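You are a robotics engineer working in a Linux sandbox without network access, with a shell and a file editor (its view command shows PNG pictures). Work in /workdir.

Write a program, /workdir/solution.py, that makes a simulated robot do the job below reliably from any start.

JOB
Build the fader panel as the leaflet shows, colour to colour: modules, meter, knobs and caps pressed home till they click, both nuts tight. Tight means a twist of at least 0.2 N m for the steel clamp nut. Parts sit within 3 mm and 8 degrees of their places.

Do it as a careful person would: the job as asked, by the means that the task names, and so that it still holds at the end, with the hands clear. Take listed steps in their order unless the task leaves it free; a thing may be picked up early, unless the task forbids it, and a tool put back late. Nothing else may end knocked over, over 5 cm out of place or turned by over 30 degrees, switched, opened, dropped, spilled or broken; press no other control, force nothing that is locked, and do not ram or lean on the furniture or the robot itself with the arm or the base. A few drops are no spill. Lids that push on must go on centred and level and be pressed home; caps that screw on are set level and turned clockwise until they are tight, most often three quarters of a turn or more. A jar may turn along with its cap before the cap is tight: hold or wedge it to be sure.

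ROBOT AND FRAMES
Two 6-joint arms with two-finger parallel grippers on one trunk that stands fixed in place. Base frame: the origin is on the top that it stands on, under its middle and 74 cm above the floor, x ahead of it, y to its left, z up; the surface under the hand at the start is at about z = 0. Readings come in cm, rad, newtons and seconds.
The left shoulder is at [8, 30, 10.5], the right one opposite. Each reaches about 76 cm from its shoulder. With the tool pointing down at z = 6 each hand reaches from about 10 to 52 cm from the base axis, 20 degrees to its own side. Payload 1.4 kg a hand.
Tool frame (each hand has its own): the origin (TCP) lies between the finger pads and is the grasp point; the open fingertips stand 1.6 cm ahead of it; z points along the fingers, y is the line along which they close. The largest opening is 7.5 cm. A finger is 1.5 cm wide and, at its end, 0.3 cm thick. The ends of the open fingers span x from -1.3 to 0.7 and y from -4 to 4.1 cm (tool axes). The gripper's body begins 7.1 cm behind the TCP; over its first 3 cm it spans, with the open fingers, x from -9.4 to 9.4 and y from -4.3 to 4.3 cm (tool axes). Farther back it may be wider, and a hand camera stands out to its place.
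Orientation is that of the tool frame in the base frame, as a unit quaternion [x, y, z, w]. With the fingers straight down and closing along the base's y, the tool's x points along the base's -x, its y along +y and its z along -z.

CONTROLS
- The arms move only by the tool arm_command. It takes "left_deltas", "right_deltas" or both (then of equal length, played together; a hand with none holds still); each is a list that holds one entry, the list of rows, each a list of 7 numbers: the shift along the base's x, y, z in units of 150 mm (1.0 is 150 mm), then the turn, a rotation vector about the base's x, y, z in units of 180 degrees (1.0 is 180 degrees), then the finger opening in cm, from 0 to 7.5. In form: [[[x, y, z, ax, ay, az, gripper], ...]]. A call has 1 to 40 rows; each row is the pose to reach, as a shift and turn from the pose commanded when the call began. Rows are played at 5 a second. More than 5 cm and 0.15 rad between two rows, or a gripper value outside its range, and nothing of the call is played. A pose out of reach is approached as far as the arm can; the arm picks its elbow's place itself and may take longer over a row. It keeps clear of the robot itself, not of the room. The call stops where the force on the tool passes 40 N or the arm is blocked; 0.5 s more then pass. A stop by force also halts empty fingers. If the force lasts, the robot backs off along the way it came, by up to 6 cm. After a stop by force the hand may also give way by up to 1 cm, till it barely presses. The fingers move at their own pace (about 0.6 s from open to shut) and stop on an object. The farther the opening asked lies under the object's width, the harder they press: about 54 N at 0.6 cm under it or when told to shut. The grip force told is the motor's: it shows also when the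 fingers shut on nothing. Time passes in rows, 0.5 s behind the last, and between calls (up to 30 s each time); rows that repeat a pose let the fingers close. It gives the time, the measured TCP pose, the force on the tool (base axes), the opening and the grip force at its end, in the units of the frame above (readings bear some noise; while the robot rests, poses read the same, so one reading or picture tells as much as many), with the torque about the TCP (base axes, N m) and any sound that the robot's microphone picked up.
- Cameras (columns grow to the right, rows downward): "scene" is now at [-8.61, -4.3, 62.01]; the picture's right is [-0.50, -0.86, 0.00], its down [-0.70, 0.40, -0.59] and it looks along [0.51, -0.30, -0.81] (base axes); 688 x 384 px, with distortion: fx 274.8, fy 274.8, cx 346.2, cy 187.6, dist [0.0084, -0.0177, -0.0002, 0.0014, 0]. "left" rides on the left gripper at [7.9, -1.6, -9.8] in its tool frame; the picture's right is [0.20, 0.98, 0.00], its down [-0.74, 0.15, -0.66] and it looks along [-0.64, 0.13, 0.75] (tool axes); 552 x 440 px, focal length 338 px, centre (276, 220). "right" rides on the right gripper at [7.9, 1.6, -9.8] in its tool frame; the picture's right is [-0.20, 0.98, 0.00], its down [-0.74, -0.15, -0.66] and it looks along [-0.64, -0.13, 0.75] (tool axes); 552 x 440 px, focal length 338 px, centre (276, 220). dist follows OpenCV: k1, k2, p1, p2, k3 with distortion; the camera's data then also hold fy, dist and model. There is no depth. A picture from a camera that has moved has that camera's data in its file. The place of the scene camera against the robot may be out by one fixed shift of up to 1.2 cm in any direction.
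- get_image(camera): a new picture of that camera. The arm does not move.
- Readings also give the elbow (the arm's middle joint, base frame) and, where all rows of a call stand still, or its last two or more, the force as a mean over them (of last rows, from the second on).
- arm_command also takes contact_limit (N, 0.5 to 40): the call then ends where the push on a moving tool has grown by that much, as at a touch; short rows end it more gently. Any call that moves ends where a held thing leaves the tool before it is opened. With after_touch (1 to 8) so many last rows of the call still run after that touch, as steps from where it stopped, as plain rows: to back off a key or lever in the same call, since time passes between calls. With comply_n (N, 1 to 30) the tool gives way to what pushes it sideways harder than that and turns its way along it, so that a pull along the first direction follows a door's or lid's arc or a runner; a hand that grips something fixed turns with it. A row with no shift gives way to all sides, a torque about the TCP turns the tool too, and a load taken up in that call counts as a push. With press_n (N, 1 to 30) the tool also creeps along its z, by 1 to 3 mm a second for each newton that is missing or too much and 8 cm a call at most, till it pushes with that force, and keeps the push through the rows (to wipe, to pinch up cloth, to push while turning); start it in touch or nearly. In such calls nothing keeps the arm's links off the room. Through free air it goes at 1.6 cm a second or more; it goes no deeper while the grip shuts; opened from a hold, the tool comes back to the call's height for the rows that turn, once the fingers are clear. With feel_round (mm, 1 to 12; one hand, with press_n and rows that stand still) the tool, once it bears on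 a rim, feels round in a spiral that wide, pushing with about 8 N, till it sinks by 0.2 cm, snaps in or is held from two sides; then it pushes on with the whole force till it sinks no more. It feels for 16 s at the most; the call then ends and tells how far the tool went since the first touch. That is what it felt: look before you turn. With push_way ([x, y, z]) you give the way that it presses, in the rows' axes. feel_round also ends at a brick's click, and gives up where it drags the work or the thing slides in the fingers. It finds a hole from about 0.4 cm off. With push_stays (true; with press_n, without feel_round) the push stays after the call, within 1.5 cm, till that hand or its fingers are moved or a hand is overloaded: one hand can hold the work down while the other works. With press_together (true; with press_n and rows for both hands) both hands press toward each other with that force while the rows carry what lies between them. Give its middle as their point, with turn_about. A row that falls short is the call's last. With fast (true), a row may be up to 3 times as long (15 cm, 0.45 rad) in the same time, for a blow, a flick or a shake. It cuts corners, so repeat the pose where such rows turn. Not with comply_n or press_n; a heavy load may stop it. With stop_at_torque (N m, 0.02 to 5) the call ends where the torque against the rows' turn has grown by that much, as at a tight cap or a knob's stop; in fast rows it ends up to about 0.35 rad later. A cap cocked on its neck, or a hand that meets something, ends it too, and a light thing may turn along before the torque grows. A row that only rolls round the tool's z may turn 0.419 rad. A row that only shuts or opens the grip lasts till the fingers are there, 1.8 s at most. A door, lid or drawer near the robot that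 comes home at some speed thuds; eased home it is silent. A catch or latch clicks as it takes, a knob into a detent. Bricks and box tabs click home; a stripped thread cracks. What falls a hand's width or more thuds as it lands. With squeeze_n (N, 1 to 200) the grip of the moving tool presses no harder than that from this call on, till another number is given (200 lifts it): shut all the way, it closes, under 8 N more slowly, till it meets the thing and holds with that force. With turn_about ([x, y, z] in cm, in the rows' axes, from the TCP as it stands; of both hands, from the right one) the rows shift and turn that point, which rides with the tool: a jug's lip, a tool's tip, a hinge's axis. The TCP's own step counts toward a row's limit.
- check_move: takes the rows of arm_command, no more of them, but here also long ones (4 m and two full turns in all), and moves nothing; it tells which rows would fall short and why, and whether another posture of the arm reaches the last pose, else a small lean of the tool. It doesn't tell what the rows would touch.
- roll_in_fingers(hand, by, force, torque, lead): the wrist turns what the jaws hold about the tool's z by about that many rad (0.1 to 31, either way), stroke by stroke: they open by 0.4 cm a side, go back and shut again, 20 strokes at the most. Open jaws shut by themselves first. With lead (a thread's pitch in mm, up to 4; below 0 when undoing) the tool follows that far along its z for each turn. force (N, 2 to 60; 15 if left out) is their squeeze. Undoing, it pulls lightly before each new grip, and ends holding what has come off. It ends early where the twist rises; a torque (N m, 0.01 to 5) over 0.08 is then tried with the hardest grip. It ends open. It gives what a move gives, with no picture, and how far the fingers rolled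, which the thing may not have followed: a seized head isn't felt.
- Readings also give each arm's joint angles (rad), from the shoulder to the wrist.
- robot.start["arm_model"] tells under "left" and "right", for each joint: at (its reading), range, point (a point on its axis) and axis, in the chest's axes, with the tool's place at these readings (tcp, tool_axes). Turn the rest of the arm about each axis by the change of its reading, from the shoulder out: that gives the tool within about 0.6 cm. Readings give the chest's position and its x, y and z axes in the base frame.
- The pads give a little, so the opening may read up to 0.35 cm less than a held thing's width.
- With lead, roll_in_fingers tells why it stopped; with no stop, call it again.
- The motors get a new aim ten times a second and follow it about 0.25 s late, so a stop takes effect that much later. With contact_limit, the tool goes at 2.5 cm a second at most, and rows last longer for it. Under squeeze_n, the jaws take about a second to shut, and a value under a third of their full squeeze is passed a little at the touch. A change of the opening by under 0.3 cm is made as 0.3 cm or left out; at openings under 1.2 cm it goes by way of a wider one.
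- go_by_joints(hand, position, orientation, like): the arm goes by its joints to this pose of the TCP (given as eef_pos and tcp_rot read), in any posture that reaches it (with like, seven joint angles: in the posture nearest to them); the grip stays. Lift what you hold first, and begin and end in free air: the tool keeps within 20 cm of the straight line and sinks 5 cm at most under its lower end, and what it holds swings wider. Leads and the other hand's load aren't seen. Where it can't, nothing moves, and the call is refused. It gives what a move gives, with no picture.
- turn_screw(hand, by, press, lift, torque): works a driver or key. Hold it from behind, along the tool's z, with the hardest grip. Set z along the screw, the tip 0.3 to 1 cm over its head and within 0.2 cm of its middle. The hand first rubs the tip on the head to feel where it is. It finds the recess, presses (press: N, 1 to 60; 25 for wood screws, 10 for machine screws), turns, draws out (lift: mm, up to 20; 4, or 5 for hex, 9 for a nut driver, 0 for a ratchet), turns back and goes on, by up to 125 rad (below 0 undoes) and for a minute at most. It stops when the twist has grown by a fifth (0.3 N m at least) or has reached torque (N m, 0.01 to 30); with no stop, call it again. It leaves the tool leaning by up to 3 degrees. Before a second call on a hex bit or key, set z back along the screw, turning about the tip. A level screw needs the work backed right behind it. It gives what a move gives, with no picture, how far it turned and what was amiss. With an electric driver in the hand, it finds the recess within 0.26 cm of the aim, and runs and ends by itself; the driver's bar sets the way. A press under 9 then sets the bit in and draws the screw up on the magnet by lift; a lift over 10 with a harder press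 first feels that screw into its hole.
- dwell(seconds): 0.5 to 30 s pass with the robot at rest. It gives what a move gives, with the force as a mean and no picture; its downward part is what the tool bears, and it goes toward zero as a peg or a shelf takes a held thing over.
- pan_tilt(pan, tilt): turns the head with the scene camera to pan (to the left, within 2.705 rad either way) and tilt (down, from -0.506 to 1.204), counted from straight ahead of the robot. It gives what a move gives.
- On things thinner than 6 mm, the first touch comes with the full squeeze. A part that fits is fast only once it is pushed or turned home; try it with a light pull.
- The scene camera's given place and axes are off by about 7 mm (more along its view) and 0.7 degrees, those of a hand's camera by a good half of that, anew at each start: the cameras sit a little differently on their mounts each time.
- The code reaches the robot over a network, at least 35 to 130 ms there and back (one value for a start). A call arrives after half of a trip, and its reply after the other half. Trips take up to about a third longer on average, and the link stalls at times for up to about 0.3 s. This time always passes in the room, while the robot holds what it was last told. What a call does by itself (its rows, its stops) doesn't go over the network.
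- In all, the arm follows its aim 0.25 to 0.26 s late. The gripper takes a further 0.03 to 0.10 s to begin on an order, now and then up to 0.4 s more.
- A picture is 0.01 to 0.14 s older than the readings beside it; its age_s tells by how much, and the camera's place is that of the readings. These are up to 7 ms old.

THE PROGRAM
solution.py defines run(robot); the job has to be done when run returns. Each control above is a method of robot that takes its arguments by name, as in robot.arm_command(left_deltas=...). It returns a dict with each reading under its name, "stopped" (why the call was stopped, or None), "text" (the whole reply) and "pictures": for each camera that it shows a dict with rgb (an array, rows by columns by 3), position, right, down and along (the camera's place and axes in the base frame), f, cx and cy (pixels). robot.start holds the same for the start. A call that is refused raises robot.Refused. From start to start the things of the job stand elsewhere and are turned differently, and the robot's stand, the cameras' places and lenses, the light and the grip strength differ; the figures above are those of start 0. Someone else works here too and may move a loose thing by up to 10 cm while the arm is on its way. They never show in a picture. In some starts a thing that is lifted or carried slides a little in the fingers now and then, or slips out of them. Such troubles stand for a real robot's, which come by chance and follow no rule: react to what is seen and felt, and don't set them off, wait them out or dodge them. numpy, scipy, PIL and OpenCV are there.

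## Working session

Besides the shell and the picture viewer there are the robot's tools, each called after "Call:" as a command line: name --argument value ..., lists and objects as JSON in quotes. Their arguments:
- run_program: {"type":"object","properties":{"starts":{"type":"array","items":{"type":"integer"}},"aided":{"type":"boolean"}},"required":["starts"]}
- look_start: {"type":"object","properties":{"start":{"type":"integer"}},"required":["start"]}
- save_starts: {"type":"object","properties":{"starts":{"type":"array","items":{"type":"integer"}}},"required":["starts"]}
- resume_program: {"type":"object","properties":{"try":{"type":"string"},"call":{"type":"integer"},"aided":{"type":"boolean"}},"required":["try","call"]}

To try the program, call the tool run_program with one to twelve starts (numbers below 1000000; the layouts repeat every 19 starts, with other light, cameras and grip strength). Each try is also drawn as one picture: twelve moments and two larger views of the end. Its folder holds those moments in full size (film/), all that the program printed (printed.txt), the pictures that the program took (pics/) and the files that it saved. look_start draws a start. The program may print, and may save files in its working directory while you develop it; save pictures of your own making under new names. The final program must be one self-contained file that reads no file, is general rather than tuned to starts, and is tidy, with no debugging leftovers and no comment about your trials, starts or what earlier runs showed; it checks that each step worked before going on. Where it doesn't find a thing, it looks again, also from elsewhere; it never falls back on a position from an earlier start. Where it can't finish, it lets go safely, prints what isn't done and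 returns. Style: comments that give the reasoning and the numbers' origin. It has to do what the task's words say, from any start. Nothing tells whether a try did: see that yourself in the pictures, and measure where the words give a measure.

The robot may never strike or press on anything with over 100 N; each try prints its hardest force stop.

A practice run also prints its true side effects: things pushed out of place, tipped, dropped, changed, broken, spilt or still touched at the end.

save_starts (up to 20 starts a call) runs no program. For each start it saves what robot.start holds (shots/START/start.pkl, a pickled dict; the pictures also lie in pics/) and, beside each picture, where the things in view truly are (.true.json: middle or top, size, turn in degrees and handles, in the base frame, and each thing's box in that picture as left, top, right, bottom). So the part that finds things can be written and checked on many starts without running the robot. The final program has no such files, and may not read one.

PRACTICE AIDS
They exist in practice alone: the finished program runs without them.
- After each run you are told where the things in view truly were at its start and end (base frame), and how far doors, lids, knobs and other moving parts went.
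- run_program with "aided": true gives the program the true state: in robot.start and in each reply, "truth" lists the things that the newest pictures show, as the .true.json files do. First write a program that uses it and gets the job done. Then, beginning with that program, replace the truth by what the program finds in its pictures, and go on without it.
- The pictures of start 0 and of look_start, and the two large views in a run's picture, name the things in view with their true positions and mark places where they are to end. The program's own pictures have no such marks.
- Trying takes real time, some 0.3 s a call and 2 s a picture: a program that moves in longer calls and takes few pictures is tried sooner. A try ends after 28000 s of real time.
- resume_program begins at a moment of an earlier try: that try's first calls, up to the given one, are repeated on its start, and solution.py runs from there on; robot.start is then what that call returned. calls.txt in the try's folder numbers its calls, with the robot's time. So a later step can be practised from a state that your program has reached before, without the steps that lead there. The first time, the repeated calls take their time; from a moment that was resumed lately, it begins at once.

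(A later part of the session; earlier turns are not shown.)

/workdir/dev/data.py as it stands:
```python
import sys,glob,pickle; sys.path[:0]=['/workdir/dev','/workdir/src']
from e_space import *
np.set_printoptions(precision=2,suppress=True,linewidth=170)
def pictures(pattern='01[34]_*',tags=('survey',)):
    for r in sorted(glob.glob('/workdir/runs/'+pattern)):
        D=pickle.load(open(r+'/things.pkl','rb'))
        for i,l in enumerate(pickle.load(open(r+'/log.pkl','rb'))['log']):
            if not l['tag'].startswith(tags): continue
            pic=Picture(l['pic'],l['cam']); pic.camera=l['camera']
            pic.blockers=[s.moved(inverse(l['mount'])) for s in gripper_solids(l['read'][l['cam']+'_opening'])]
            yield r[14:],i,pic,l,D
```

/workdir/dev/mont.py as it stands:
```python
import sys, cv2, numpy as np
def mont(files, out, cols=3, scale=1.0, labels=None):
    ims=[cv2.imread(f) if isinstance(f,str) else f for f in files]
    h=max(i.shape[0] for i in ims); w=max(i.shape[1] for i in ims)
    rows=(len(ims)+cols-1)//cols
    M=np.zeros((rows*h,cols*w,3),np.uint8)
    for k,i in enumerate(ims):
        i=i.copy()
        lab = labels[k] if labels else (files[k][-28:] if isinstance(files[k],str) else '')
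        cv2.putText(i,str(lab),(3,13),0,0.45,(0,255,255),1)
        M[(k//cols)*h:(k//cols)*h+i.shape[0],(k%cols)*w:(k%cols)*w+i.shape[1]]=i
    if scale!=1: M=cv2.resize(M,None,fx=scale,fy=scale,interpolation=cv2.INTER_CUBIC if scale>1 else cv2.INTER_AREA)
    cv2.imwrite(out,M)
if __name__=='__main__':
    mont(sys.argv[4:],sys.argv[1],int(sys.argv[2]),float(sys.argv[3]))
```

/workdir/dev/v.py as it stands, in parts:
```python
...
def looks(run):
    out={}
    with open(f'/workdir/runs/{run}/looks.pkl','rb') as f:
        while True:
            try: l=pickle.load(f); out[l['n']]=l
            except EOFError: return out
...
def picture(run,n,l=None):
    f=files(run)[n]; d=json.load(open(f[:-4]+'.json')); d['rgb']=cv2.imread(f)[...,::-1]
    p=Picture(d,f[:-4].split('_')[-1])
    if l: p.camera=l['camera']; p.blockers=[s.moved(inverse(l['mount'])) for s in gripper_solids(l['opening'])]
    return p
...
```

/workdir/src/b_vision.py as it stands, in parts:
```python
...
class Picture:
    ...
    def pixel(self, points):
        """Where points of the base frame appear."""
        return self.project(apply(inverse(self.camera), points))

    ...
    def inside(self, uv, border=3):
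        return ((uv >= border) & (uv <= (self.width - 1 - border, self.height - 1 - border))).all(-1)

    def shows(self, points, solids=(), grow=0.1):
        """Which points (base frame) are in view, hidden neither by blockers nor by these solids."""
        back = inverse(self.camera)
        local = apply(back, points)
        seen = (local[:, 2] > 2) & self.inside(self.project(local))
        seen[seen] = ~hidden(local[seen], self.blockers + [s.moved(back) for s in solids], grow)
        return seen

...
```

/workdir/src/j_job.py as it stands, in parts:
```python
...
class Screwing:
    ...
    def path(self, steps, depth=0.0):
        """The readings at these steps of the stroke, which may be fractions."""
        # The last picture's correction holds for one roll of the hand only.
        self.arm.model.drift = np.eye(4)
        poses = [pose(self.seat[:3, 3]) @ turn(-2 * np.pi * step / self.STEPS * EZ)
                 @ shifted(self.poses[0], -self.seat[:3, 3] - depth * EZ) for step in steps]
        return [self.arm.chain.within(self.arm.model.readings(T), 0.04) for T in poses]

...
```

```bash
cd /workdir; cat src/h_look.py
```

```text
from g_grasp import *
from base import say  # DEV

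# ---------------------------------------------------------------------------
# Getting about and looking round.
# ---------------------------------------------------------------------------


class Trouble(Exception):
    """A step went wrong in a way that a new try may mend."""


class Load:
    """A thing in the fingers. hold is its pose in the tool's frame, and origin the move that took it.

    One camera tells its distance only by its size, to a millimetre or two; farther is the
    correction along the line of sight that contacts at known heights have shown.
    """

    def __init__(self, thing, hold, origin, farther):
        self.thing, self.origin, self.width, self.farther = thing, origin, origin.width, farther
        # The pads centre it and turn its nearest axis along the way they close.
        across = hold[1, :3]
        k = np.argmax(np.abs(across))
        R = hold[:3, :3] if thing.kind.turns == 24 and k < 2 else (
            rotation(np.cross(hold[:3, k] * np.sign(across[k]), EY)) @ hold[:3, :3])
        self.point = min((grip[0] for grip in thing.kind.grips), key=lambda p: np.linalg.norm(apply(hold, p)))
        self.hold = pose(apply(hold, self.point) * (1, 0, 1) - R @ self.point, R)
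        self.gripped = self.seen = self.hold
        self.expect(self.hold, (0.25, 0.04, 0.15), (0.7, 2.5, 0.7))
        self.clearest = 0.8  # the best support that its fits have had

    def scatter_of(self, hold, shift, degrees):
        return spread(pose(apply(hold, self.point)), shift, np.array(degrees) * DEG)

    def expect(self, hold, shift, degrees):
        self.usual, self.scatter = hold, self.scatter_of(hold, shift, degrees)

    @property
    def points(self):
        return apply(self.hold, self.thing.kind.points)

    @property
    def firm(self):
        """Whether it still sits between the pads about as it was gripped."""
        slid = (apply(self.hold, self.point) - apply(self.gripped, self.point))[2]
        return slid < 0.45 and angle_between(self.hold[:3, 2], self.gripped[:3, 2]) < 15 * DEG

    def see(self, picture, mount, pressing):
        """Measures the hold. False if the thing isn't seen in the fingers."""
        back, first = inverse(mount), self.seen is self.gripped
        sight = unit(apply(back @ self.seen, self.point))

        def fitted(hold, scatter, tries):
            return best_fit(picture, self.thing.shape, back @ hold, carried(back, scatter), (), tries, self.clearest - 0.1)

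        def moved(fit):
            # Only a shift across the view counts: a thing's apparent size changes with the light.
            return np.linalg.norm(np.cross(apply(fit.T, self.point), sight)) > (0.35 if first else 0.14)

        fit = plain = fitted(self.usual, self.scatter, 2)
        if moved(fit) or fit.support < self.clearest - 0.1:
            # One camera can't tell a slide from a shift across its view, but things slide downwards.
            down = unit(-(picture.camera @ back)[2, :3] * (1, 0, 1))
            scatter = self.scatter_of(self.seen, (0.08 + 0.07 * first, 0.04, 0.08), (1, 3, 1))
            scatter[:3, :3] += 0.25 * np.outer(down, down)
            slid = fitted(shifted(self.seen, 0.3 * down), scatter, 5)
            if moved(slid) and slid.support > fit.support + (-0.05 if moved(fit) else 0.1):
                fit = slid
        # A touch may have swung it about the line between the pads. But while it is
        # pressed into its place, that place hides some of its edges.
        pivot, least = pose(apply(self.seen, self.point)), (10 if self.thing.kind.small else 2) * DEG
        for angle in (0, 20, -20, 40, -40, 60, -60, 80, -80):
            if fit.support < self.clearest - (0.45 if pressing else 0.3):
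                hold = pivot @ turn(angle * DEG * EY) @ inverse(pivot) @ self.seen
                swung = fitted(hold, self.scatter_of(hold, (0.4, 0.05, 0.3), (2, 9, 2)), 2)
                if swung.support > fit.support + 0.13 and angle_between(swung.T[:3, 2], plain.T[:3, 2]) > least:
                    fit = swung
        self.support = fit.support  # DEV
        if fit.support < (0.5 if moved(fit) else 0.4):
            return False
        self.seen, self.clearest = mount @ fit.T, max(self.clearest, fit.support)
        self.hold = mount @ shifted(fit.T, self.farther * sight)
        if fit is not plain:
            self.expect(self.seen, (0.15, 0.04, 0.12), (0.7, 2.5, 0.7))
            say('   refit', round(plain.support, 2))  # DEV
        return True

    def turn_over(self):
        """Notes that a nut is the other way up than was thought."""
        self.gripped = self.seen = self.hold = self.hold @ NUT_OVER
        self.expect(self.hold, (0.15, 0.04, 0.15), (0.7, 2.5, 0.7))

    def touches(self, picture, T, height):
        """Learns from a picture that showed it at T while it bore on something of known height."""
        sight = unit(apply(T, self.point) - picture.camera[:3, 3])
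        self.farther = float(np.clip(self.farther + 0.8 * (height - T[2, 3]) / sight[2], -0.3, 0.3))


class Scout:
    """Both arms, the bench, and all that it takes to know where things are."""

    # Half a module's length round each thing may be in the way after someone has moved it,
    # so long ways keep above the tallest of them.
    CLUTTER = box_solid((-100, -150, 0), (150, 150, MAT + 4.2))

    def __init__(self, robot):
        self.robot = robot
        self.arms = [Arm(robot, hand) for hand in ("left", "right")]
        self.random = np.random.default_rng(0)
        self.bench, self.planner, self.views = None, None, {}

    # -- Moving ---------------------------------------------------------------

    def surroundings(self, arm):
        """The solids in an arm's way, and those that it keeps out of on long ways."""
        other = next(a for a in self.arms if a is not arm)
        studs = box_solid((-10.2, -17.2, 0), (10.2, 11.2, STUD_TOP)).moved(self.bench.console)
        return self.bench.room + self.bench.solids() + arm_solids(other), [self.CLUTTER, studs]

    def obstacles(self, arm):
        return Obstacles(sum(self.surroundings(arm), []))

    def verify(self, arm):
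        """Raises Trouble if the last move was stopped or the load has gone."""
        if arm.load and arm.opening < arm.load.width - 0.6:
            self.lose(arm)
        if arm.reply["stopped"]:
            raise Trouble(f"the {arm.hand} arm was stopped: {arm.reply['stopped']}")

    def lose(self, arm):
        thing, arm.load = arm.load.thing, None
        self.bench.leads.append((arm.tool[:3, 3] * (1, 1, 0) + MAT * EZ, thing.colour or thing.kind))
        raise Trouble(f"the {thing} has left the fingers")

    def travel(self, arm, q, opening=None):
        """Takes an arm to joint readings by a free way, after the other one has made room."""
        for other in self.arms:
            if other is not arm and not other.parked:
                self.park(other)
        self.drive(arm, q, arm.grip if opening is None else opening)

    def drive(self, arm, q, opening):
        # A way that was barred is tried again higher up.
        for least in (0, 2, 4):
            legs = plan_way(arm, q, opening, *self.surroundings(arm), least)
            if legs is None:
                raise Trouble(f"no free way for the {arm.hand} arm")
            arm.parked = False
            if opening > arm.opening and legs[0] and guard_room(arm.chain, arm.here, opening) < 2:
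                # There is no room to open the fingers before the hand has risen.
                arm.cruise(legs[:1])
                self.verify(arm)
                legs = legs[1:]
            arm.grip = opening
            arm.cruise(legs)
            self.verify(arm)
            if np.abs(arm.q - q).max() < 0.07:
                return
            say('  fell short', arm.q - q)  # DEV
        raise Trouble(f"the {arm.hand} arm doesn't get there")

    def glide(self, arm, *goals, free=True):
        """Moves the tool along straight lines."""
        path, origin = [], arm.tool
        for goal in goals:
            part, origin = arm.line(goal, origin=origin), goal
            if part is None:
                raise Trouble(f"beyond the {arm.hand} arm's reach")
            path += part
        arm.follow(path, free=free)
        self.verify(arm)

    def rise(self, arm, height, way=EZ):
        arm.follow([raised(arm, arm.here, h, way) for h in np.linspace(0, height, int(height) + 2)[1:]])
        self.verify(arm)

    def park(self, arm):
        """Folds an arm high on its own side, as far out as the wall allows."""
        outward, obstacles = np.sign(arm.chain.foot[1]) * arm.chain.sign[0], self.obstacles(arm)
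        for heading in (50, 35, 20, 5):
            q = np.array([outward * heading * DEG, -0.11, 1.87, 1.38, np.pi / 2, 0])
            if obstacles.room(arm, q, OPEN) >= 3:
                break
        self.drive(arm, q, arm.grip)
        arm.parked = True

    # -- Taking pictures ------------------------------------------------------

    def look(self, arm, pressing=False):
        """A picture of the hand's camera, placed by the console where that is in view."""
        model, bench = arm.model, self.bench
        model.drift = np.eye(4)
        picture = arm.picture()
        if arm.load:
            picture.shows_load = arm.load.see(picture, model.mount, pressing)
            picture.blockers += [s.moved(inverse(model.mount) @ arm.load.hold) for s in arm.load.thing.shape.solids]
        T, covariance = model.prior(picture.state, bench.console)
        if pressing:
            # The joints give behind their encoders.
            covariance = covariance + spread(inverse(model.mount), 0.35, 1.0 * DEG)
        screens = [solid.moved(inverse(picture.camera)) for thing in bench.loose() for solid in thing.solids]
        fit = best_fit(picture, bench.built, T, covariance, screens, tries=6 if len(model.sightings) < 8 else 2)
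        sound = not pressing and fit.support > 0.6
        if fit.support < 0.62 and fit.count > 100 and len(model.sightings) >= 8:
            # Now and then the joints come to rest a centimetre off their readings.
            wide = best_fit(picture, bench.built, T, covariance + spread(inverse(model.mount), 0.7, 1.3 * DEG), screens, tries=3)
            if wide.support > fit.support + 0.12:
                fit, sound = wide, False
                say('   wide')  # DEV
        picture.anchored = fit.support > (0.6 if len(model.sightings) < 8 else 0.5) and fit.count > 60
        if picture.anchored:
            miss = gap(picture.camera @ inverse(model.mount), bench.console @ inverse(model.mount @ fit.T))  # DEV
            say('   look', arm.hand, round(fit.support, 2), fit.count, round(fit.strain, 1), miss[:3], miss[3:] / DEG, *(('load', round(arm.load.support, 2), apply(arm.load.hold, arm.load.point), gap(arm.load.usual, arm.load.hold)[3:] / DEG) if arm.load else ()))  # DEV
            if sound and (fit.strain < 7 or len(model.sightings) < 12):
                model.learn(picture.state, bench.console, fit)
            picture.camera = bench.console @ inverse(fit.T)
            model.drift = picture.camera @ inverse(arm.tool @ model.mount)
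        else:  # DEV
            say('   look', arm.hand, 'free', round(fit.support, 2), fit.count, *(('load', round(arm.load.support, 2), apply(arm.load.hold, arm.load.point), gap(arm.load.usual, arm.load.hold)[3:] / DEG) if arm.load else ()))  # DEV
        return picture

    def study(self, arm):
        picture = self.look(arm)
        self.bench.notice(picture)
        return picture

    def locate_console(self):
        """Finds the console with the scene camera, turning the head if it has to."""
        data, (pan, tilt) = self.robot.start["pictures"]["scene"], self.robot.start["head pan, tilt"]
        for turn_by in (0, 0, 0.4, -0.4, 0.8):
            picture = Picture(data)
            console = find_console(picture)
            if console is not None:
                self.bench = Bench(console, find_leaflet(picture, console))
                self.planner = Planner(self.bench, self.arms)
                return
            self.robot.pan_tilt(pan=pan + turn_by, tilt=tilt)
            data = self.robot.get_image(camera="scene")["pictures"]["scene"]
        raise Trouble("the console isn't in sight")

    def aimed_at(self, arm, point, distances, count):
        """Random readings with which the camera looks at a point from such a distance; the sight lines."""
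        yaw, tilt, distance = self.random.uniform((-np.pi, -0.25, distances[0]), (np.pi, 0.5, distances[1]), (count, 3)).T
        R = Rotation.from_euler("ZY", np.c_[yaw, -tilt]).as_matrix() @ DOWN
        sight = R @ arm.model.mount[:3, 2] * distance[:, None]
        q = arm.model.rough_readings(pose(point - sight - R @ arm.model.mount[:3, 3], R))
        good = arm.chain.leeway(q) > 0.07
        return q[good], sight[good]

    def see_fingers(self, arm):
        """The fingers show how the camera sits on the hand."""
        picture = arm.picture()
        picture.blockers = []
        fit = best_fit(picture, finger_shape(arm.hand, arm.opening), *arm.model.prior(None, np.eye(4)))
        say('   fingers', arm.opening, round(fit.support, 2))  # DEV
        if fit.support > 0.5:
            arm.model.learn(None, np.eye(4), fit)

    def calibrate(self, arm):
        """Looks at the console from the postures that tell most about the arm's errors."""
        console, model, obstacles = self.bench.console, arm.model, self.obstacles(arm)
        self.see_fingers(arm)
        views = []
        for distances in ((19, 30), (25, 45)):
            if len(views) < 30:
                readings, sights = self.aimed_at(arm, apply(console, (0, -2, DECK)), distances, 300)
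                views += [(q, np.linalg.norm(sight)) for q, sight in zip(readings[:70], sights)
                          if obstacles.room(arm, q, OPEN) > 1.5]

        def gain(view):
            q, distance = view
            _, J, scatter = model.expect((q, np.sign(q - arm.q)), console)
            learnt = np.linalg.slogdet(np.eye(6) + np.linalg.solve(scatter * (distance / 20) ** 2, J @ model.covariance @ J.T))[1]
            # The first view is a plain one that shows the whole console.
            return learnt - (3 * abs(q[5]) + abs(distance - 27) if not done else 0)

        done = 0
        for _ in range(min(12, len(views))):
            q, _ = views.pop(int(np.argmax([gain(view) for view in views])))
            try:
                self.travel(arm, q, (OPEN, 5, 3, 1.8, OPEN)[done])
            except Trouble:
                continue
            if self.look(arm).anchored:
                model.drift, done = np.eye(4), done + 1
                if done == 5:
                    say('calibrated', arm.hand, gap(model.design, model.mount)[:3], model.value[:6] / DEG, model.value[6:9])  # DEV
                    return
                if done > 1:
                    self.see_fingers(arm)
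        raise Trouble(f"the {arm.hand} camera doesn't find the console")

    def overviews(self, arm):
        """Postures high over the table, each with the cells of the bench's grid that it shows well."""
        if arm not in self.views:
            cells, obstacles, lens = self.bench.cells, self.obstacles(arm), arm.picture()
            screens, views = self.bench.room[2:] + self.bench.frame.solids, []
            # The hand points down, more or less, at any heading and roll.
            for q in self.random.uniform([-1.8, -0.4, 0.8, 0.9, 1.0, -1.95], [1.8, 0.7, 2.1, 1.48, 2.15, 1.95], (1200, 6)):
                T = arm.model.tool(q)
                if len(views) < 350 and 9 < T[2, 3] < 30 and T[2, 2] < -0.6 and obstacles.room(arm, q, OPEN) > 2:
                    lens.camera = T @ arm.model.mount
                    sight = cells - lens.camera[:3, 3]
                    distance = np.linalg.norm(sight, axis=1)
                    shown = (distance < 43) & (-sight[:, 2] > 0.6 * distance) & lens.inside(lens.pixel(cells), 18)
                    shown[shown] = lens.shows(cells[shown], screens, 0.5)
                    views.append((q, shown))
            self.views[arm] = views
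        return self.views[arm]

    def sweep(self, arm, interest, least, until=lambda: False):
        """Takes the overviews that show most of the interesting cells, whose interest then fades."""
        views = self.overviews(arm)
        for _ in range(10):
            worth = [interest @ shown - 2 * np.abs(q - arm.q).max() for q, shown in views]
            q, shown = views[int(np.argmax(worth))]
            if until() or (interest * (interest > 0.2)) @ shown < least:
                return
            del views[int(np.argmax(worth))]
            try:
                self.travel(arm, q, OPEN)
            except Trouble:
                continue
            self.study(arm)
            interest[shown] *= 0.1

    def survey(self):
        self.locate_console()
        bench = self.bench
        for arm in self.arms:
            self.park(arm)
        interest = np.ones(len(bench.cells))
        for arm in self.arms:
            self.calibrate(arm)
            # Each arm's errors tell a little about where the robot truly stands against the console.
            base = sum(a.model.value[Calibration.FOOT][:2] for a in self.arms) * 0.4
            bench.room = room_solids(bench.console, bench.leaflet, flat_pose(*base, 0))
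            share = np.where(bench.cells[:, 1] * arm.chain.foot[1] > 0, 1, 0.15 if arm is self.arms[0] else 1)
            mine = interest * share
            self.sweep(arm, mine, 5)
            interest = mine / share
        say('survey', [(str(t), t.middle.round(1).tolist(), round(t.doubt, 2)) for t in bench.things])  # DEV

    def inspect(self, point, earlier=()):
        return self.study(self.view(point, earlier))

    def view(self, point, earlier=()):
        """Brings a camera near a point, on another side than the earlier pictures were. Returns its arm."""
        options = []
        for arm in self.arms:
            readings, sights = self.aimed_at(arm, point, (16, 34), 600)
            costs = 0.25 * np.linalg.norm(sights, axis=1) + 0.3 * np.abs(readings - arm.q).max(axis=1) + arm.parked
            costs += 15 * arm.chain.overbend(readings)
            for picture in earlier:
                costs += 6 * np.maximum(unit(sights) @ unit(point - picture.camera[:3, 3]) - 0.6, 0)
            options += [(cost, arm, q, sight) for cost, q, sight in zip(costs, readings, sights)]
        screens = Obstacles(self.bench.room[1:] + [s for s in self.bench.solids() if s.clearance(point) > 0.7])
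        obstacles = {arm: self.obstacles(arm) for arm in self.arms}
        for _, arm, q, sight in sorted(options, key=lambda option: option[0])[:200]:
            line = point + 0.5 * EZ - np.linspace(0.05, 0.8, 25)[:, None] * sight
            if screens.clearance(line) > 0.3 and obstacles[arm].room(arm, q, OPEN) > 0.5:
                self.travel(arm, q, OPEN)
                return arm
        raise Trouble("no view of that place")

    def find(self, kind, colour):
        """A loose part of this kind: known already, or looked for where there are signs of it, then everywhere."""
        bench, tried = self.bench, []

        def known():
            return [thing for thing in bench.all_of(kind, colour) if not thing.seated]

        for search in range(3):
            for _ in range(8):
                if known():
                    return known()[0]
                # A cap of that colour may have been taken for another kind.
                signs = [(t.middle, t.views) for t in bench.loose() if t.kind in CAPS and t.colour == colour
                         and kind in CAPS and (not t.sure or t.doubt > 0.3 or len(bench.all_of(t.kind, colour)) > 1)]
                signs = [(point, []) for point, what in bench.leads[::-1] if what in (kind, colour or kind)
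                         and all(np.linalg.norm((point - t.middle)[:2]) > 2.5 for t in bench.things)] + signs
                signs = [s for s in signs if sum(np.linalg.norm(s[0] - point) < 3 for point in tried) < 2]
                if not signs:
                    break
                point, views = signs[0]
                tried.append(point)
                say(' inspect', point)  # DEV
                try:
                    self.inspect(point, views)
                except Trouble:
                    tried.append(point)
            # Who moves a thing leaves it within 10 cm.
            last = bench.last_seen.get((kind, colour))
            near = np.ones(len(bench.cells)) if last is None or search else (
                np.linalg.norm((bench.cells - last)[:, :2], axis=1) < 14) * 3.0
            say(' sweep', search, last)  # DEV
            for arm in sorted(self.arms, key=lambda a: np.linalg.norm(near @ bench.cells / near.sum() - a.chain.foot)):
                self.sweep(arm, near, 4, known)
        if known():
            return known()[0]
        raise Trouble(f"the {colour + ' ' if colour else ''}{kind.name} is nowhere to be seen")
```

```bash
cd /workdir; cat src/j_job.py; sed -n 200,290p runs/041_start24/dev.txt | cut -c1-200 | tail -50
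```

```text
from i_hands import *

# ---------------------------------------------------------------------------
# Putting the parts in.
# ---------------------------------------------------------------------------


class Fitter(Hands):
    # Where a part is aimed at each try, in units of its play: later tries search round the best guess.
    SEARCH = [np.zeros(3)] * 4 + [(1 + k / 8) * rotation(2.4 * k * EZ)[0] for k in range(12)]
    PRESSES = (13, 20, 27, 33)  # N: push fits take up to about 25, and a call stops at 40

    def aim(self, arm, T):
        """Brings the load just above T, by the pictures. Returns its height over it."""
        load, kind = arm.load, arm.load.thing.kind
        reach = np.abs(kind.feet).max(axis=0) + 1e-6
        # A small part may lean a little, which leaves the last corrections to the wrist with its shorter lever.
        twist = np.minimum(np.array([0.1 / reach[1], 0.1 / reach[0], 0.7 * kind.play / reach.max()]),
                           (2.0 if kind.small else 1.3) * DEG)
        for attempt in range(8):
            self.watch(arm)
            if not load.firm:
                raise Trouble(f"the {load.thing} has shifted in the fingers")
            point = load.hold[:3, 3]
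            height = (arm.tool @ load.hold)[2, 3] - T[2, 3]
            landing = arm.model.tool(arm.lowered(arm.here, point, height)) @ load.hold
            miss = max(np.linalg.norm((apply(landing, kind.feet) - apply(T, kind.feet))[:, :2], axis=1).max() / kind.play,
                       np.abs(gap(T, landing)[3:5] / twist[:2]).max() / 1.8)
            say('  aim', round(miss, 1), round(height, 2), gap(T, landing)[:2], gap(T, landing)[3:] / DEG)  # DEV
            # The joints stick and slip by about a millimetre, so the wish for precision is eased by and by.
            if 0.1 < height < 1.0 and miss < 1 + 0.15 * attempt or attempt == 7:
                return height
            q = arm.reaches(T @ inverse(load.hold), 0.015)
            if q is None:
                raise Trouble(f"the {load.thing} sits too badly in the fingers")
            goal = arm.model.tool(arm.lowered(q, point, -np.clip(height, 0.45, 0.65)))
            if np.linalg.norm(gap(arm.tool, goal)[:3]) > 1.0:
                self.glide(arm, goal)
            arm.settle(goal, (0.8 * kind.play, 0.8 * kind.play, 0.3), twist, point, tries=4)

    def gauge(self, arm):
        """The picture and pose of a load that bears on something, and the height of its highest foot."""
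        drift = arm.model.drift
        picture = self.watch(arm, pressing=True)
        T, arm.model.drift = arm.tool @ arm.load.hold, drift
        return picture, T, apply(T, arm.load.thing.kind.feet)[:, 2].max()

    def push(self, arm, T, force):
        """Pushes the load, which is about at T, straight down."""
        q = arm.model.readings(T @ inverse(arm.load.hold))
        arm.command([arm.pushing(arm.here if q is None else q, arm.load.hold[:3, 3], force)], free=False)

    def enter(self, arm, brim, height):
        """Lowers the load on its recess or post. False if it stays on top."""
        load, kind = arm.load, arm.load.thing.kind
        # Commanded 7 mm past the brim, the arm presses with about 5 N if the part doesn't go in.
        arm.follow([arm.lowered(arm.here, load.hold[:3, 3], share * (height + 0.7)) for share in (0.5, 1)], free=False)
        picture, T, top = self.gauge(arm)
        say(' ## dip', kind.name, gap(brim, T)[:3], round(top - kind.brim, 2), gap(brim, T)[3:] / DEG, arm.force, round(load.farther, 2))  # DEV
        if kind.small and top > kind.brim - 0.25 and np.linalg.norm(gap(brim, T)[:2]) < 2 * kind.play:
            self.push(arm, brim, 12)
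            picture, T, top = self.gauge(arm)
            say(' ## firm', kind.name, gap(brim, T)[:3], round(top - kind.brim, 2), gap(brim, T)[3:] / DEG, arm.force)  # DEV
        if top < kind.brim - 0.25:
            return True
        if kind.small and picture.anchored:
            load.touches(picture, T, kind.brim)
        return False

    def slide_home(self, arm, target, clicks):
        """Takes a load that has entered all the way down. False if it sticks or doesn't click."""
        load, kind = arm.load, arm.load.thing.kind
        end = shifted(target, THREAD * EZ) if kind is NUT else target
        if kind not in CAPS:
            arm.follow(arm.line(shifted(end, -0.15 * EZ) @ inverse(load.hold), 0.6) or [arm.here], free=False)
            self.push(arm, end, 4)
            _, T, top = self.gauge(arm)
            say(' ## slid', kind.name, gap(end, T)[:3], round(top - end[2, 3], 2), gap(end, T)[3:] / DEG, arm.force)  # DEV
            # The catch of a push fit begins 2 mm above its seat.
            if top > end[2, 3] + {BAR: 0.3, NUT: 0.45}.get(kind, 0.6):
                return False
            if kind is NUT and top < end[2, 3] - 0.33:
                # Only when it is upside down does it slide past the start of the thread.
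                self.rise(arm, self.HOVER)
                load.turn_over()
                raise Trouble("the nut is upside down")
        if kind not in (BAR, NUT):
            for force in self.PRESSES:
                if arm.clicks == clicks and not arm.reply["stopped"]:
                    self.push(arm, target, force)
                    say('  press', force, arm.force)  # DEV
            if not arm.aim_known:
                arm.relax()
            self.push(arm, target, 1)
            picture, T, top = self.gauge(arm)
            say(' ## home', kind.name, arm.hand, gap(target, T)[:3], round(top - kind.seat, 2), gap(target, T)[3:] / DEG, 'cam', picture.camera[:3, :3].T @ gap(target, T)[:3], round(load.farther, 2))  # DEV
            if arm.clicks == clicks or top > kind.seat + 0.35:
                return False
            if kind.small and picture.anchored:
                load.touches(picture, T, kind.seat)
                self.farther.setdefault((arm.hand, kind), []).append(load.farther)
        return True

    def put_in(self, arm, target):
        load = arm.load
        thing, kind = load.thing, load.thing.kind
        brim = shifted(target, (kind.brim - kind.seat) * EZ)
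        self.travel(arm, raised(arm, arm.model.readings(brim @ inverse(load.hold)), 1.6))
        obstacles, stuck = self.planner.obstacles(), 0
        for offset in self.SEARCH:
            height = self.aim(arm, shifted(brim, kind.play * offset))
            if stuck == 3 or not obstacles.admit(shifted(target, 0.3 * EZ) @ inverse(load.hold), arm.opening + 0.4, 0):
                break
            above, clicks = arm.lowered(arm.here, load.hold[:3, 3], height - 0.55), arm.clicks
            if self.enter(arm, brim, height):
                if self.slide_home(arm, target, clicks):
                    self.let_go(arm, load.width + RELEASE)
                    return self.confirm(arm, thing, shifted(target, THREAD * EZ) if kind is NUT else target)
                stuck += 1
                arm.follow(arm.line(arm.model.tool(above), 0.6) or [above], free=False)
            else:
                arm.follow([above], free=False)
        raise Trouble(f"the {thing} doesn't go in")

    def confirm(self, arm, thing, target):
        """Checks that a part has stayed in its place after the fingers have left."""
        bench = self.bench
        for again in (False, True):
            if again:
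                arm = self.view(apply(target, thing.kind.mark), [picture])
            picture = self.look(arm)
            T = inverse(picture.camera) @ target
            fit = best_fit(picture, thing.shape, T, spread(T, (0.05, 0.05, 0.2), 1.0 * DEG), bench.screens(picture), tries=2)
            miss = gap(target, picture.camera @ fit.T)
            say(' confirm', thing, round(fit.support, 2), fit.count, miss[:3], miss[3:] / DEG)  # DEV
            if fit.support > 0.4 and np.abs(miss[:3]).max() < 0.35:
                bench.seat(thing, target)
                return thing
        # It may be perched there, at a height where it would not be looked for.
        fit = best_fit(picture, thing.shape, T, spread(T, 0.5, 8 * DEG), bench.screens(picture))
        if fit.support > 0.6:
            perched = Thing(thing.kind, thing.colour, thing.kind.plain(picture.camera @ fit.T), flat=False)
            perched.level = apply(perched.pose, thing.kind.corners)[:, 2].min()
            bench.things.append(perched)
        bench.leads.append((apply(target, thing.kind.middle), thing.colour or thing.kind))
        raise Trouble(f"the {thing} hasn't stayed in its place")


# ---------------------------------------------------------------------------
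# The nuts.
# ---------------------------------------------------------------------------

THREAD = 0.6  # a nut slides down its stud until it is this far above the bar
PITCH = 0.1  # and then sinks by this much with each turn


class Screwing:
    """A nut on its stud, and the stroke with which an arm turns it: tool poses, clockwise round its axis."""

    STEPS = 48  # to a full turn
    PAD = np.array([0.05, 0, 1.0])  # the point between the pads that is on the nut's axis
    WIDE = 4.6  # the opening that clears the nut on the quick way back
    # N m as read. The joints' friction adds up to 0.1 to the 0.2 that is asked for; the grip slips at 0.8.
    SNUG, TIGHT = 0.28, 0.48

    def __init__(self, job, nut, arm):
        self.job, self.nut, self.heights, self.turns = job, nut, [THREAD], 0.0
        self.seat = pose((*nut.pose[:2, 3], NUT.seat), nut.pose[:3, :3])
        obstacles, best = job.planner.obstacles(nut), -np.inf
        for other, pitch in itertools.product(job.arms, PITCHES[2:-2]):
            R = turned(tool_pose(np.zeros(3), 0, pitch)[:3, :3], self.STEPS)[::-1]
            # The fingertips pass 4 mm over the bar.
            poses = pose(self.seat[:3, 3] + 0.88 * EZ - R @ self.PAD, R)
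            readings = other.model.rough_readings(poses)
            good = other.chain.leeway(readings) > 0.07
            good[good] = [obstacles.room(other, q, self.WIDE) > 0.1 for q in readings[good]]
            runs = np.cumprod([np.roll(good, -k) for k in range(self.STEPS)], axis=0).sum(axis=0)
            merit = runs.max() - abs(pitch) / (4 * DEG) + 4 * (other is arm)
            if runs.max() > 4 and merit > best:
                best, self.arm, self.poses = merit, other, np.roll(poses, -np.argmax(runs), axis=0)[:runs.max()]
        if best == -np.inf:
            raise Trouble("there is no room to turn the nut")
        say(' ring', self.arm.hand, len(self.poses), round(np.degrees(np.arccos(-self.poses[0][2, 2]))))  # DEV

    @property
    def height(self):
        """Over the bar. One picture tells it to a millimetre, so the last five are carried on by the turns."""
        return float(np.median(self.heights[-5:]))

    def path(self, steps, depth=0.0):
        """The readings at these steps of the stroke, which may be fractions."""
        # The last picture's correction holds for one roll of the hand only.
        self.arm.model.drift = np.eye(4)
        poses = [pose(self.seat[:3, 3]) @ turn(-2 * np.pi * step / self.STEPS * EZ)
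                 @ shifted(self.poses[0], -self.seat[:3, 3] - depth * EZ) for step in steps]
        return [self.arm.chain.within(self.arm.model.readings(T), 0.04) for T in poses]

    def take_hold(self, force):
        """Brings the open fingers to the stroke's beginning, measures the nut's height and grips it."""
        arm, job = self.arm, self.job
        if np.linalg.norm(apply(arm.tool, self.PAD) - self.seat[:3, 3] - EZ) > 1.5:
            q = self.path([0])[0]
            job.travel(arm, raised(arm, q, job.HOVER), self.WIDE)
            arm.follow([raised(arm, q, height) for height in (2.4, 1.8, 1.2, 0.6)] + [q])
            job.verify(arm)
        else:
            arm.set_grip(self.WIDE)
            step = np.argmax(np.einsum("nij,ij->n", self.poses[:, :3, :3], arm.tool[:3, :3]))
            arm.follow(self.path(np.linspace(step, 0, step // 3 + 2)[1:]), free=False, fast=True)
            job.verify(arm)
            arm.rest()
        picture = job.look(arm)
        T = inverse(picture.camera) @ self.nut.pose
        fit = best_fit(picture, self.nut.shape, T, spread(T, (0.04, 0.04, 0.25), 1 * DEG), tries=2)
        if fit.support > 0.5 and picture.anchored:
            self.heights.append((picture.camera @ fit.T)[2, 3] - NUT.seat)
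        say('  nut', round(fit.support, 2), round(self.heights[-1], 2), round(self.height, 2), apply(arm.model.mount @ fit.T, (0, 0, 0.75)))  # DEV
        job.bench.seat(self.nut, shifted(self.seat, max(self.height, 0) * EZ))
        arm.settle(self.poses[0], (0.3, 0.3, 0.2), 4 * DEG, self.PAD, tries=2)
        arm.set_grip(0, squeeze_n=force)
        if abs(arm.opening - 2.45) > 0.35:
            raise Trouble("the fingers aren't on the nut")

    def turn(self, first, last, depth=0.0, **options):
        """Turns the gripped nut from one step to another. Returns the clockwise twist that it then bears."""
        arm = self.arm
        rows = int(np.ceil(abs(last - first) / (3 if options.get("fast") else 1)))
        arm.follow(self.path(np.linspace(first, last, rows + 1)[1:], depth), free=False, **options)
        say('  turn', round(last, 1), arm.reply[arm.hand + '_wrist_torque'], arm.force, arm.opening)  # DEV
        self.job.verify(arm)
        turns = (last - first) / self.STEPS
        self.heights, self.turns = [height - PITCH * turns for height in self.heights], self.turns + turns
        return arm.reply[arm.hand + "_wrist_torque"][2]

    def run_down(self):
        """Spins the nut to two turns above the bar with a light grip, which slips before it can strain the thread."""
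        for _ in range(9 * self.STEPS // len(self.poses)):
            # Once the thread has taken, the count of turns is a second guard against going too far.
            if self.height < 0.25 or self.height < 0.42 and self.turns > 4.4:
                return
            self.take_hold(12)
            # While the thread has yet to take, the nut is turned slowly and pushed down with about 3 N.
            starting = self.height > THREAD - 0.06
            self.turns = min(self.turns, 1.0) if starting else self.turns
            self.turn(0, len(self.poses) - 1, 0.15 * (self.height > THREAD - 0.1), fast=not starting)
        raise Trouble("the nut doesn't go down")

    def tighten(self, limit):
        """Turns the nut with the hardest grip, in steps that get shorter as the twist grows, until it bears limit."""
        for _ in range(6 * self.STEPS // len(self.poses)):
            self.take_hold(200)
            at, step = 0.0, 0.5
            while at + step <= len(self.poses) - 1:
                twist, at = self.turn(at, at + step), at + step
                if twist >= limit:
                    if self.height > 0.32:
                        raise Trouble("the nut jams above the bar")
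                    self.heights = [0.0] * 5
                    return
                step = 0.5 if twist > 0.3 else 1 if twist > 0.14 else min(2 * step, 4)
        raise Trouble("the nut doesn't get tight")

    def screw(self, limit=None):
        """Runs the nut down and, given a twist, tightens it; then the hand leaves."""
        for left in (3, 2, 1, 0):
            try:
                self.run_down()
                if limit:
                    self.tighten(limit)
                return
            except Trouble as trouble:
                say('TROUBLE', trouble)  # DEV
                if not left:
                    raise
            finally:
                self.job.let_go(self.arm, self.WIDE)


# ---------------------------------------------------------------------------
# The job.
# ---------------------------------------------------------------------------


class Job(Fitter):
    def __init__(self, robot):
        super().__init__(robot)
        self.done, self.nuts, self.tight = set(), [], False

    def install(self, kind, colour, home):
        """Fetches a part and puts it in; one that lies badly is first laid down better. False if that fails."""
        troubles = 0
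        for _ in range(12):
            try:
                arm = self.take(kind, colour, home)
                target = self.planner.way_home(arm, home) if arm.load.origin.direct and arm.load.firm else None
                if target is None:
                    self.lay_down(arm, home)
                    continue
                thing = self.put_in(arm, target)
            except Trouble as trouble:
                say('TROUBLE', trouble)  # DEV
                self.free_hands(home)
                troubles += 1
                if troubles == 5:
                    break
                continue
            if kind is NUT:
                self.nuts.append(Screwing(self, thing, arm))
                self.robot.snapshot(self, 'screw')  # DEV
                self.nuts[-1].screw(Screwing.SNUG if len(self.nuts) == 2 else None)
            return True
        return False

    def work(self):
        if self.bench is None:  # DEV
            self.survey()
        for step in STEPS:
            # A part that fails gets another turn after the others of its step.
            for part in step * 2:
                kind, colour, x, y = part
                if part not in self.done:
                    self.robot.snapshot(self, f'{colour} {kind.name}')  # DEV
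                    if self.install(kind, colour, self.bench.console @ flat_pose(x, y, kind.seat)):
                        self.done.add(part)
            if not self.done.issuperset(step):
                raise Trouble("the leaflet's next step can't be begun")
            if len(self.nuts) == 2 and not self.tight:
                # Only now that both are down: one nut alone would lever the bar up over the modules' edge.
                for nut in self.nuts:
                    nut.screw(Screwing.TIGHT)
                self.tight = True

    def withdraw(self):
        """Leaves both hands empty and clear of the work."""
        if self.bench:
            self.free_hands(self.bench.console)
            for arm in self.arms * 2:
                if not arm.parked:
                    with contextlib.suppress(Trouble):
                        self.park(arm)

    def undone(self):
        names = [f"{colour or ''} {kind.name}".strip() for step in STEPS for kind, colour, *place in step
                 if (kind, colour, *place) not in self.done]
        return names + ["tightening the nuts"] * (not self.tight)


def run(robot):
    job = Job(robot)
    try:
        job.work()
    except (Trouble, robot.Refused) as trouble:
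        print("Stopped:", trouble)
    finally:
        job.withdraw()
    print("Not done: " + ", ".join(job.undone()) if job.undone() else "The panel is built.")
915 1568s   turn 19.5 [0.21, -0.03, 0.08] [3.6 1.  0.7] 2.32
916 1569s   turn 23.5 [0.24, -0.25, 0.06] [2.4 0.4 0. ] 2.32
917 1570s   turn 27.5 [0.15, -0.35, 0.05] [1.  1.2 0.5] 2.32
920 1575s     rest [  0.   0.   0.  -5.   0. -82.]
922 1576s    look right 0.87 623 1.2 [-0.01  0.01 -0.02] [ 0.02  0.08 -0.  ]
922 1576s   nut 0.81 0.19 0.18 [0.2  0.02 1.  ]
924 1578s   turn 0.5 [-0.13, -0.11, 0.03] [-3.4 -1.7 -0.1] 2.46
925 1579s   turn 1.5 [0.02, -0.01, 0.05] [-2.8 -1.4  0.1] 2.46
926 1580s   turn 3.5 [0.17, 0.01, 0.03] [-3.1 -2.6  0.2] 2.46
927 1582s   turn 7.5 [-0.08, 0.15, 0.04] [-3.3 -0.4  0.3] 2.46
928 1583s   turn 11.5 [0.05, 0.3, 0.01] [-1.6 -0.9  0.3] 2.46
929 1584s   turn 15.5 [-0.24, 0.07, 0.05] [-3.8 -1.4 -0.9] 2.46
930 1586s   turn 19.5 [0.05, -0.18, 0.03] [2.3 1.2 1.2] 2.46
931 1587s   turn 23.5 [0.02, -0.16, 0.05] [2.7 1.5 0.3] 2.46
932 1588s   turn 27.5 [0.17, -0.22, 0.08] [2.2 0.8 0.7] 2.46
935 1593s     rest [  0.   0.   0.  -1.   0. -24.]
937 1594s    look right 0.86 608 1.4 [ 0.01  0.04 -0.02] [ 0.05 -0.    0.07]
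937 1594s   nut 0.8 0.13 0.12 [0.09 0.08 1.06]
939 1596s   turn 0.5 [-0.13, 0.03, 0.06] [-2.5 -2.6  0.2] 2.35
940 1597s   turn 1.5 [-0.24, 0.16, 0.07] [-1.  -1.7  0.6] 2.32
941 1598s   turn 3.5 [-0.02, 0.19, 0.07] [-1.3 -1.4 -0.4] 2.32
942 1600s   turn 7.5 [-0.14, 0.23, 0.07] [-1.8 -1.9  0.6] 2.32
943 1601s   turn 11.5 [-0.04, 0.29, 0.07] [-2.4 -1.2  0.8] 2.32
944 1602s   turn 15.5 [0.1, -0.17, 0.04] [-5.7 -2.2  0.1] 2.32
945 1604s   turn 19.5 [0.15, -0.13, 0.03] [3.3 1.7 1.8] 2.32
946 1605s   turn 23.5 [0.06, -0.23, 0.05] [ 2.5  1.1 -0.5] 2.32
947 1606s   turn 27.5 [0.19, -0.3, 0.02] [ 1.9  0.7 -0.4] 2.32
950 1611s     rest [ -3.  -2.   1.  -7.   0. -45.]
952 1612s    look right 0.87 584 1.6 [-0.05 -0.02 -0.07] [-0.07  0.16 -0.01]
952 1612s   nut 0.77 0.08 0.07 [ 0.07 -0.02  0.99]
954 1615s   turn 0.5 [-0.07, 0.13, 0.06] [-2.4 -1.9  0.1] 2.46
955 1616s   turn 1.5 [-0.03, 0.17, 0.04] [-1.7 -1.5  0.8] 2.46
956 1617s   turn 3.5 [0.1, 0.15, 0.07] [-2.  -1.  -0.4] 2.46
957 1618s   turn 7.5 [0.11, 0.02, 0.08] [-3.8 -2.   0.2] 2.46
958 1619s   turn 11.5 [0.15, -0.03, 0.06] [-4.3 -2.4  0.4] 2.46
959 1621s   turn 15.5 [0.09, 0.15, 0.09] [-3.3 -1.2  0.5] 2.46
960 1622s   turn 19.5 [0.22, -0.08, 0.06] [3.1 1.6 0.7] 2.46
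961 1623s   turn 23.5 [0.0, -0.15, 0.04] [ 4.5  0.2 -0.1] 2.46
962 1625s   turn 27.5 [0.2, -0.34, 0.06] [ 0.8  0.5 -0.5] 2.46
965 1630s     rest [ -2.  -3.   1. -12.   0. -77.]
967 1631s    look right 0.86 605 1.0 [ 0.    0.03 -0.01] [0.02 0.03 0.05]
967 1631s   nut 0.77 0.03 0.02 [0.14 0.07 1.15]
969 1632s   turn 0.5 [0.06, -0.17, 0.13] [-2.2 -3.1  0. ] 2.32
970 1633s   turn 1.5 [-0.05, 0.17, 0.13] [-2.2 -2.3 -0.6] 2.32
971 1634s   turn 3.5 [0.16, -0.05, 0.16] [-3.6 -3.3 -0.4] 2.32
972 1635s   turn 4.5 [0.19, -0.06, 0.21] [-4.2 -3.   0.5] 2.3
973 1636s   turn 5.5 [0.06, 0.06, 0.26] [-3.3 -3.1  0.2] 2.3
974 1637s   turn 6.5 [-0.01, 0.06, 0.29] [-3.4 -2.2 -0.2] 2.3
978 1641s result True
980 1648s UNDONE ['nut', 'red knob', 'yellow knob', 'blue knob', 'green knob', 'red fader cap', 'yellow fader cap', 'blue fader cap', 'green fader cap', 'red keycap', 'yellow keycap', 'blue keycap', '
```

```bash
cd /workdir; cat dev/t_nut.py; cat dev/t_nut3.py; cat dev/v.py; ls runs/041_start24 | head -30
```

```text
import sys; sys.path[:0]=['/workdir/dev','/workdir/src']
from v import *
run='040_start24'; L=looks(run); ims=[]; lab=[]
for n in sorted(L):
    l=L[n]; p=picture(run,n,l)
    pt=np.array([55.5,-34.5,.5]) if not l['load'] else apply(l['camera']@inverse(l['mount'])@l['load'][2],(0,0,.6))
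    u,v=p.pixel(pt); d=np.linalg.norm(pt-p.camera[:3,3]); h=int(338/d*2.6)
    if not p.inside(np.array([u,v])): continue
    im=cv2.copyMakeBorder(p.rgb[...,::-1],h,h,h,h,0)[int(v):int(v)+2*h,int(u):int(u)+2*h]
    im=np.clip((im/max(120,np.percentile(im,99)))**.7*255,0,255).astype(np.uint8)
    ims.append(cv2.resize(cv2.rotate(im,cv2.ROTATE_180),(300,300),interpolation=cv2.INTER_CUBIC)); lab.append(f'{n} d{d:.0f}')
mont(ims,'/workdir/view/a.png',5,1,lab)
import sys; sys.path[:0]=['/workdir/dev','/workdir/src']
from v import *
run='040_start24'; L=looks(run); ims=[]; lab=[]
def hole(t):
    h=np.linalg.norm(t.shape.point[t.fit.edges.index,:2],axis=1)<.35
    return t.fit.found[h].mean() if h.any() else -1
def both(B,p,pt,tag):
    scr=B.screens(p); out=[]
    pix=p.pixel(pt); dots=spots(p,-1,0.08,0.6); d=[c for c in dots if np.linalg.norm(c-pix)<14]
    if not d: print(tag,'no dot'); return
    for turns in (turned(np.eye(3),1),turned(NUT.rests[2],1)):
        best=None
        for T in B.guesses(p,d[0],NUT,None,turns,1):
            t=Thing(NUT,None,T)
            if B.judge(p,t,scr,.2,5*DEG) and (best is None or t.doubt<best.doubt): best=t
        out.append(best)
    f=B.identify(p,d[0],[NUT],None,scr)
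    print(tag,round(np.linalg.norm(pt-p.camera[:3,3])),[t and "d%.2f s%.2f h%.2f z%.2f"%(t.doubt,t.fit.support,hole(t),t.middle[2]) for t in out],f and '%.1f %.2f'%(f[0].pose[2,2],f[0].doubt))
    return out
for n in (457,463,466,475,478,481,484,503):
    l=L[n]; p=picture(run,n,l); B=Bench(l['console']); B.balance(p)
    out=both(B,p,np.array([55.5,-34.6,1.2]),n)
    if out and out[1]:
        t=out[1]; im=draw(p,t.shape,inverse(p.camera)@t.pose,s=5); u,v=(5*p.pixel(t.middle)).astype(int); ims.append(cv2.rotate(im[v-150:v+150,u-150:u+150],cv2.ROTATE_180)); lab.append(n)
mont(ims,'/workdir/view/a.png',4,1,lab)
from data import pictures
last=None
for r,i,p,l,D in itertools.chain(pictures('013_*',tags=('survey','close')),pictures('014_start[1245]',tags=('survey','close'))):
    if r!=last: B=Bench(D['W']); last=r
    B.things=[]; B.balance(p); B.seek(p,spots(p,-1,0.08,0.6),NUT)
    for t in list(B.things):
        B.things=[]; both(B,p,apply(t.pose,(0,0,1.3)) if t.pose[2,2]>0 else t.pose[:3,3],f"{r}:{i} {t.middle.round(0)}")
"""v.py RUN n1,n2,.. [half scale cols] [o]  -> view/a.png ; crops round the TCP, turned upright; o = overlay"""
import sys,glob,json,pickle; sys.path[:0]=['/workdir/dev','/workdir/src']
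from j_job import *
from mont import mont
from tools import draw
KINDS={k.name:k for k in (MODULE,METER,BAR,NUT,KNOB,FADER,KEY)}
def looks(run):
    out={}
    with open(f'/workdir/runs/{run}/looks.pkl','rb') as f:
        while True:
            try: l=pickle.load(f); out[l['n']]=l
            except EOFError: return out
@functools.lru_cache(None)
def files(run):
    ns=[int(l.split()[0]) for l in open(f'/workdir/runs/{run}/calls.txt') if 'get_image' in l]
    fs=sorted((f for f in glob.glob(f'/workdir/runs/{run}/pics/*.png') if '/000_' not in f),key=lambda f:int(f.split('/')[-1].split('_')[0]))
    return dict(zip(ns[::-1],fs[::-1]))
def picture(run,n,l=None):
    f=files(run)[n]; d=json.load(open(f[:-4]+'.json')); d['rgb']=cv2.imread(f)[...,::-1]
    p=Picture(d,f[:-4].split('_')[-1])
    if l: p.camera=l['camera']; p.blockers=[s.moved(inverse(l['mount'])) for s in gripper_solids(l['opening'])]
    return p
if __name__=='__main__':
    run=sys.argv[1]; ns=[int(v) for v in sys.argv[2].split(',')]; h,s,cols=(int(sys.argv[3]),float(sys.argv[4]),int(sys.argv[5])) if len(sys.argv)>5 else (0,1,3)
    ov=sys.argv[-1]=='o'; L=looks(run); ims=[]
    for n in ns:
        l=L.get(n); p=picture(run,n,l); im=p.rgb[...,::-1]; im=np.clip((im/max(120,np.percentile(im,99)))**.7*255,0,255).astype(np.uint8)
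        im=cv2.resize(im,None,fx=s,fy=s,interpolation=cv2.INTER_CUBIC)
        if ov and l:
            if l['load']: draw(p,KINDS[l['load'][0]].shapes[l['load'][1]],inverse(l['mount'])@l['load'][2],im,s=s)
            for k,c,T,seated,d in l['things']:
                if not seated: draw(p,KINDS[k].shapes[c],inverse(p.camera)@T,im,s=s,col=(255,0,255))
        if h: H=int(h*s); u,v=int(276*s),int(200*s); im=im[v-H:v+H,u-H:u+H]
        ims.append(cv2.rotate(im,cv2.ROTATE_180) if p.name!='scene' else im)
    mont(ims,'/workdir/view/a.png',cols,1,ns)
calls.txt
dev.txt
film
film.png
looks.pkl
moves.pkl
pics
printed.txt
snap_860.pkl
solution.py
```

```bash
cd /workdir; cat > dev/t_nut4.py <<'E'
import sys; sys.path[:0]=['/workdir/dev','/workdir/src']
from v import *
run='041_start24'; L=looks(run); ims=[]; lab=[]
for n in sorted(L):
    if not 524<n<818: continue
    l=L[n]; p=picture(run,n,l)
    pt=np.array([40.15,-37.8,2.27])
    u,v=p.pixel(pt); d=np.linalg.norm(pt-p.camera[:3,3]); h=int(338/d*2.6)
    if not p.inside(np.array([u,v])) or d>30 or not p.shows(pt[None])[0]: continue
    im=cv2.copyMakeBorder(p.rgb[...,::-1],h,h,h,h,0)[int(v):int(v)+2*h,int(u):int(u)+2*h]
    im=np.clip((im/max(120,np.percentile(im,99)))**.7*255,0,255).astype(np.uint8)
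    ims.append(cv2.resize(cv2.rotate(im,cv2.ROTATE_180),(240,240),interpolation=cv2.INTER_CUBIC)); lab.append(f'{n} d{d:.0f}')
print(len(ims))
mont(ims[:28],'/workdir/view/a.png',7,1,lab)
E
python3 dev/t_nut4.py
```

```text
36
```

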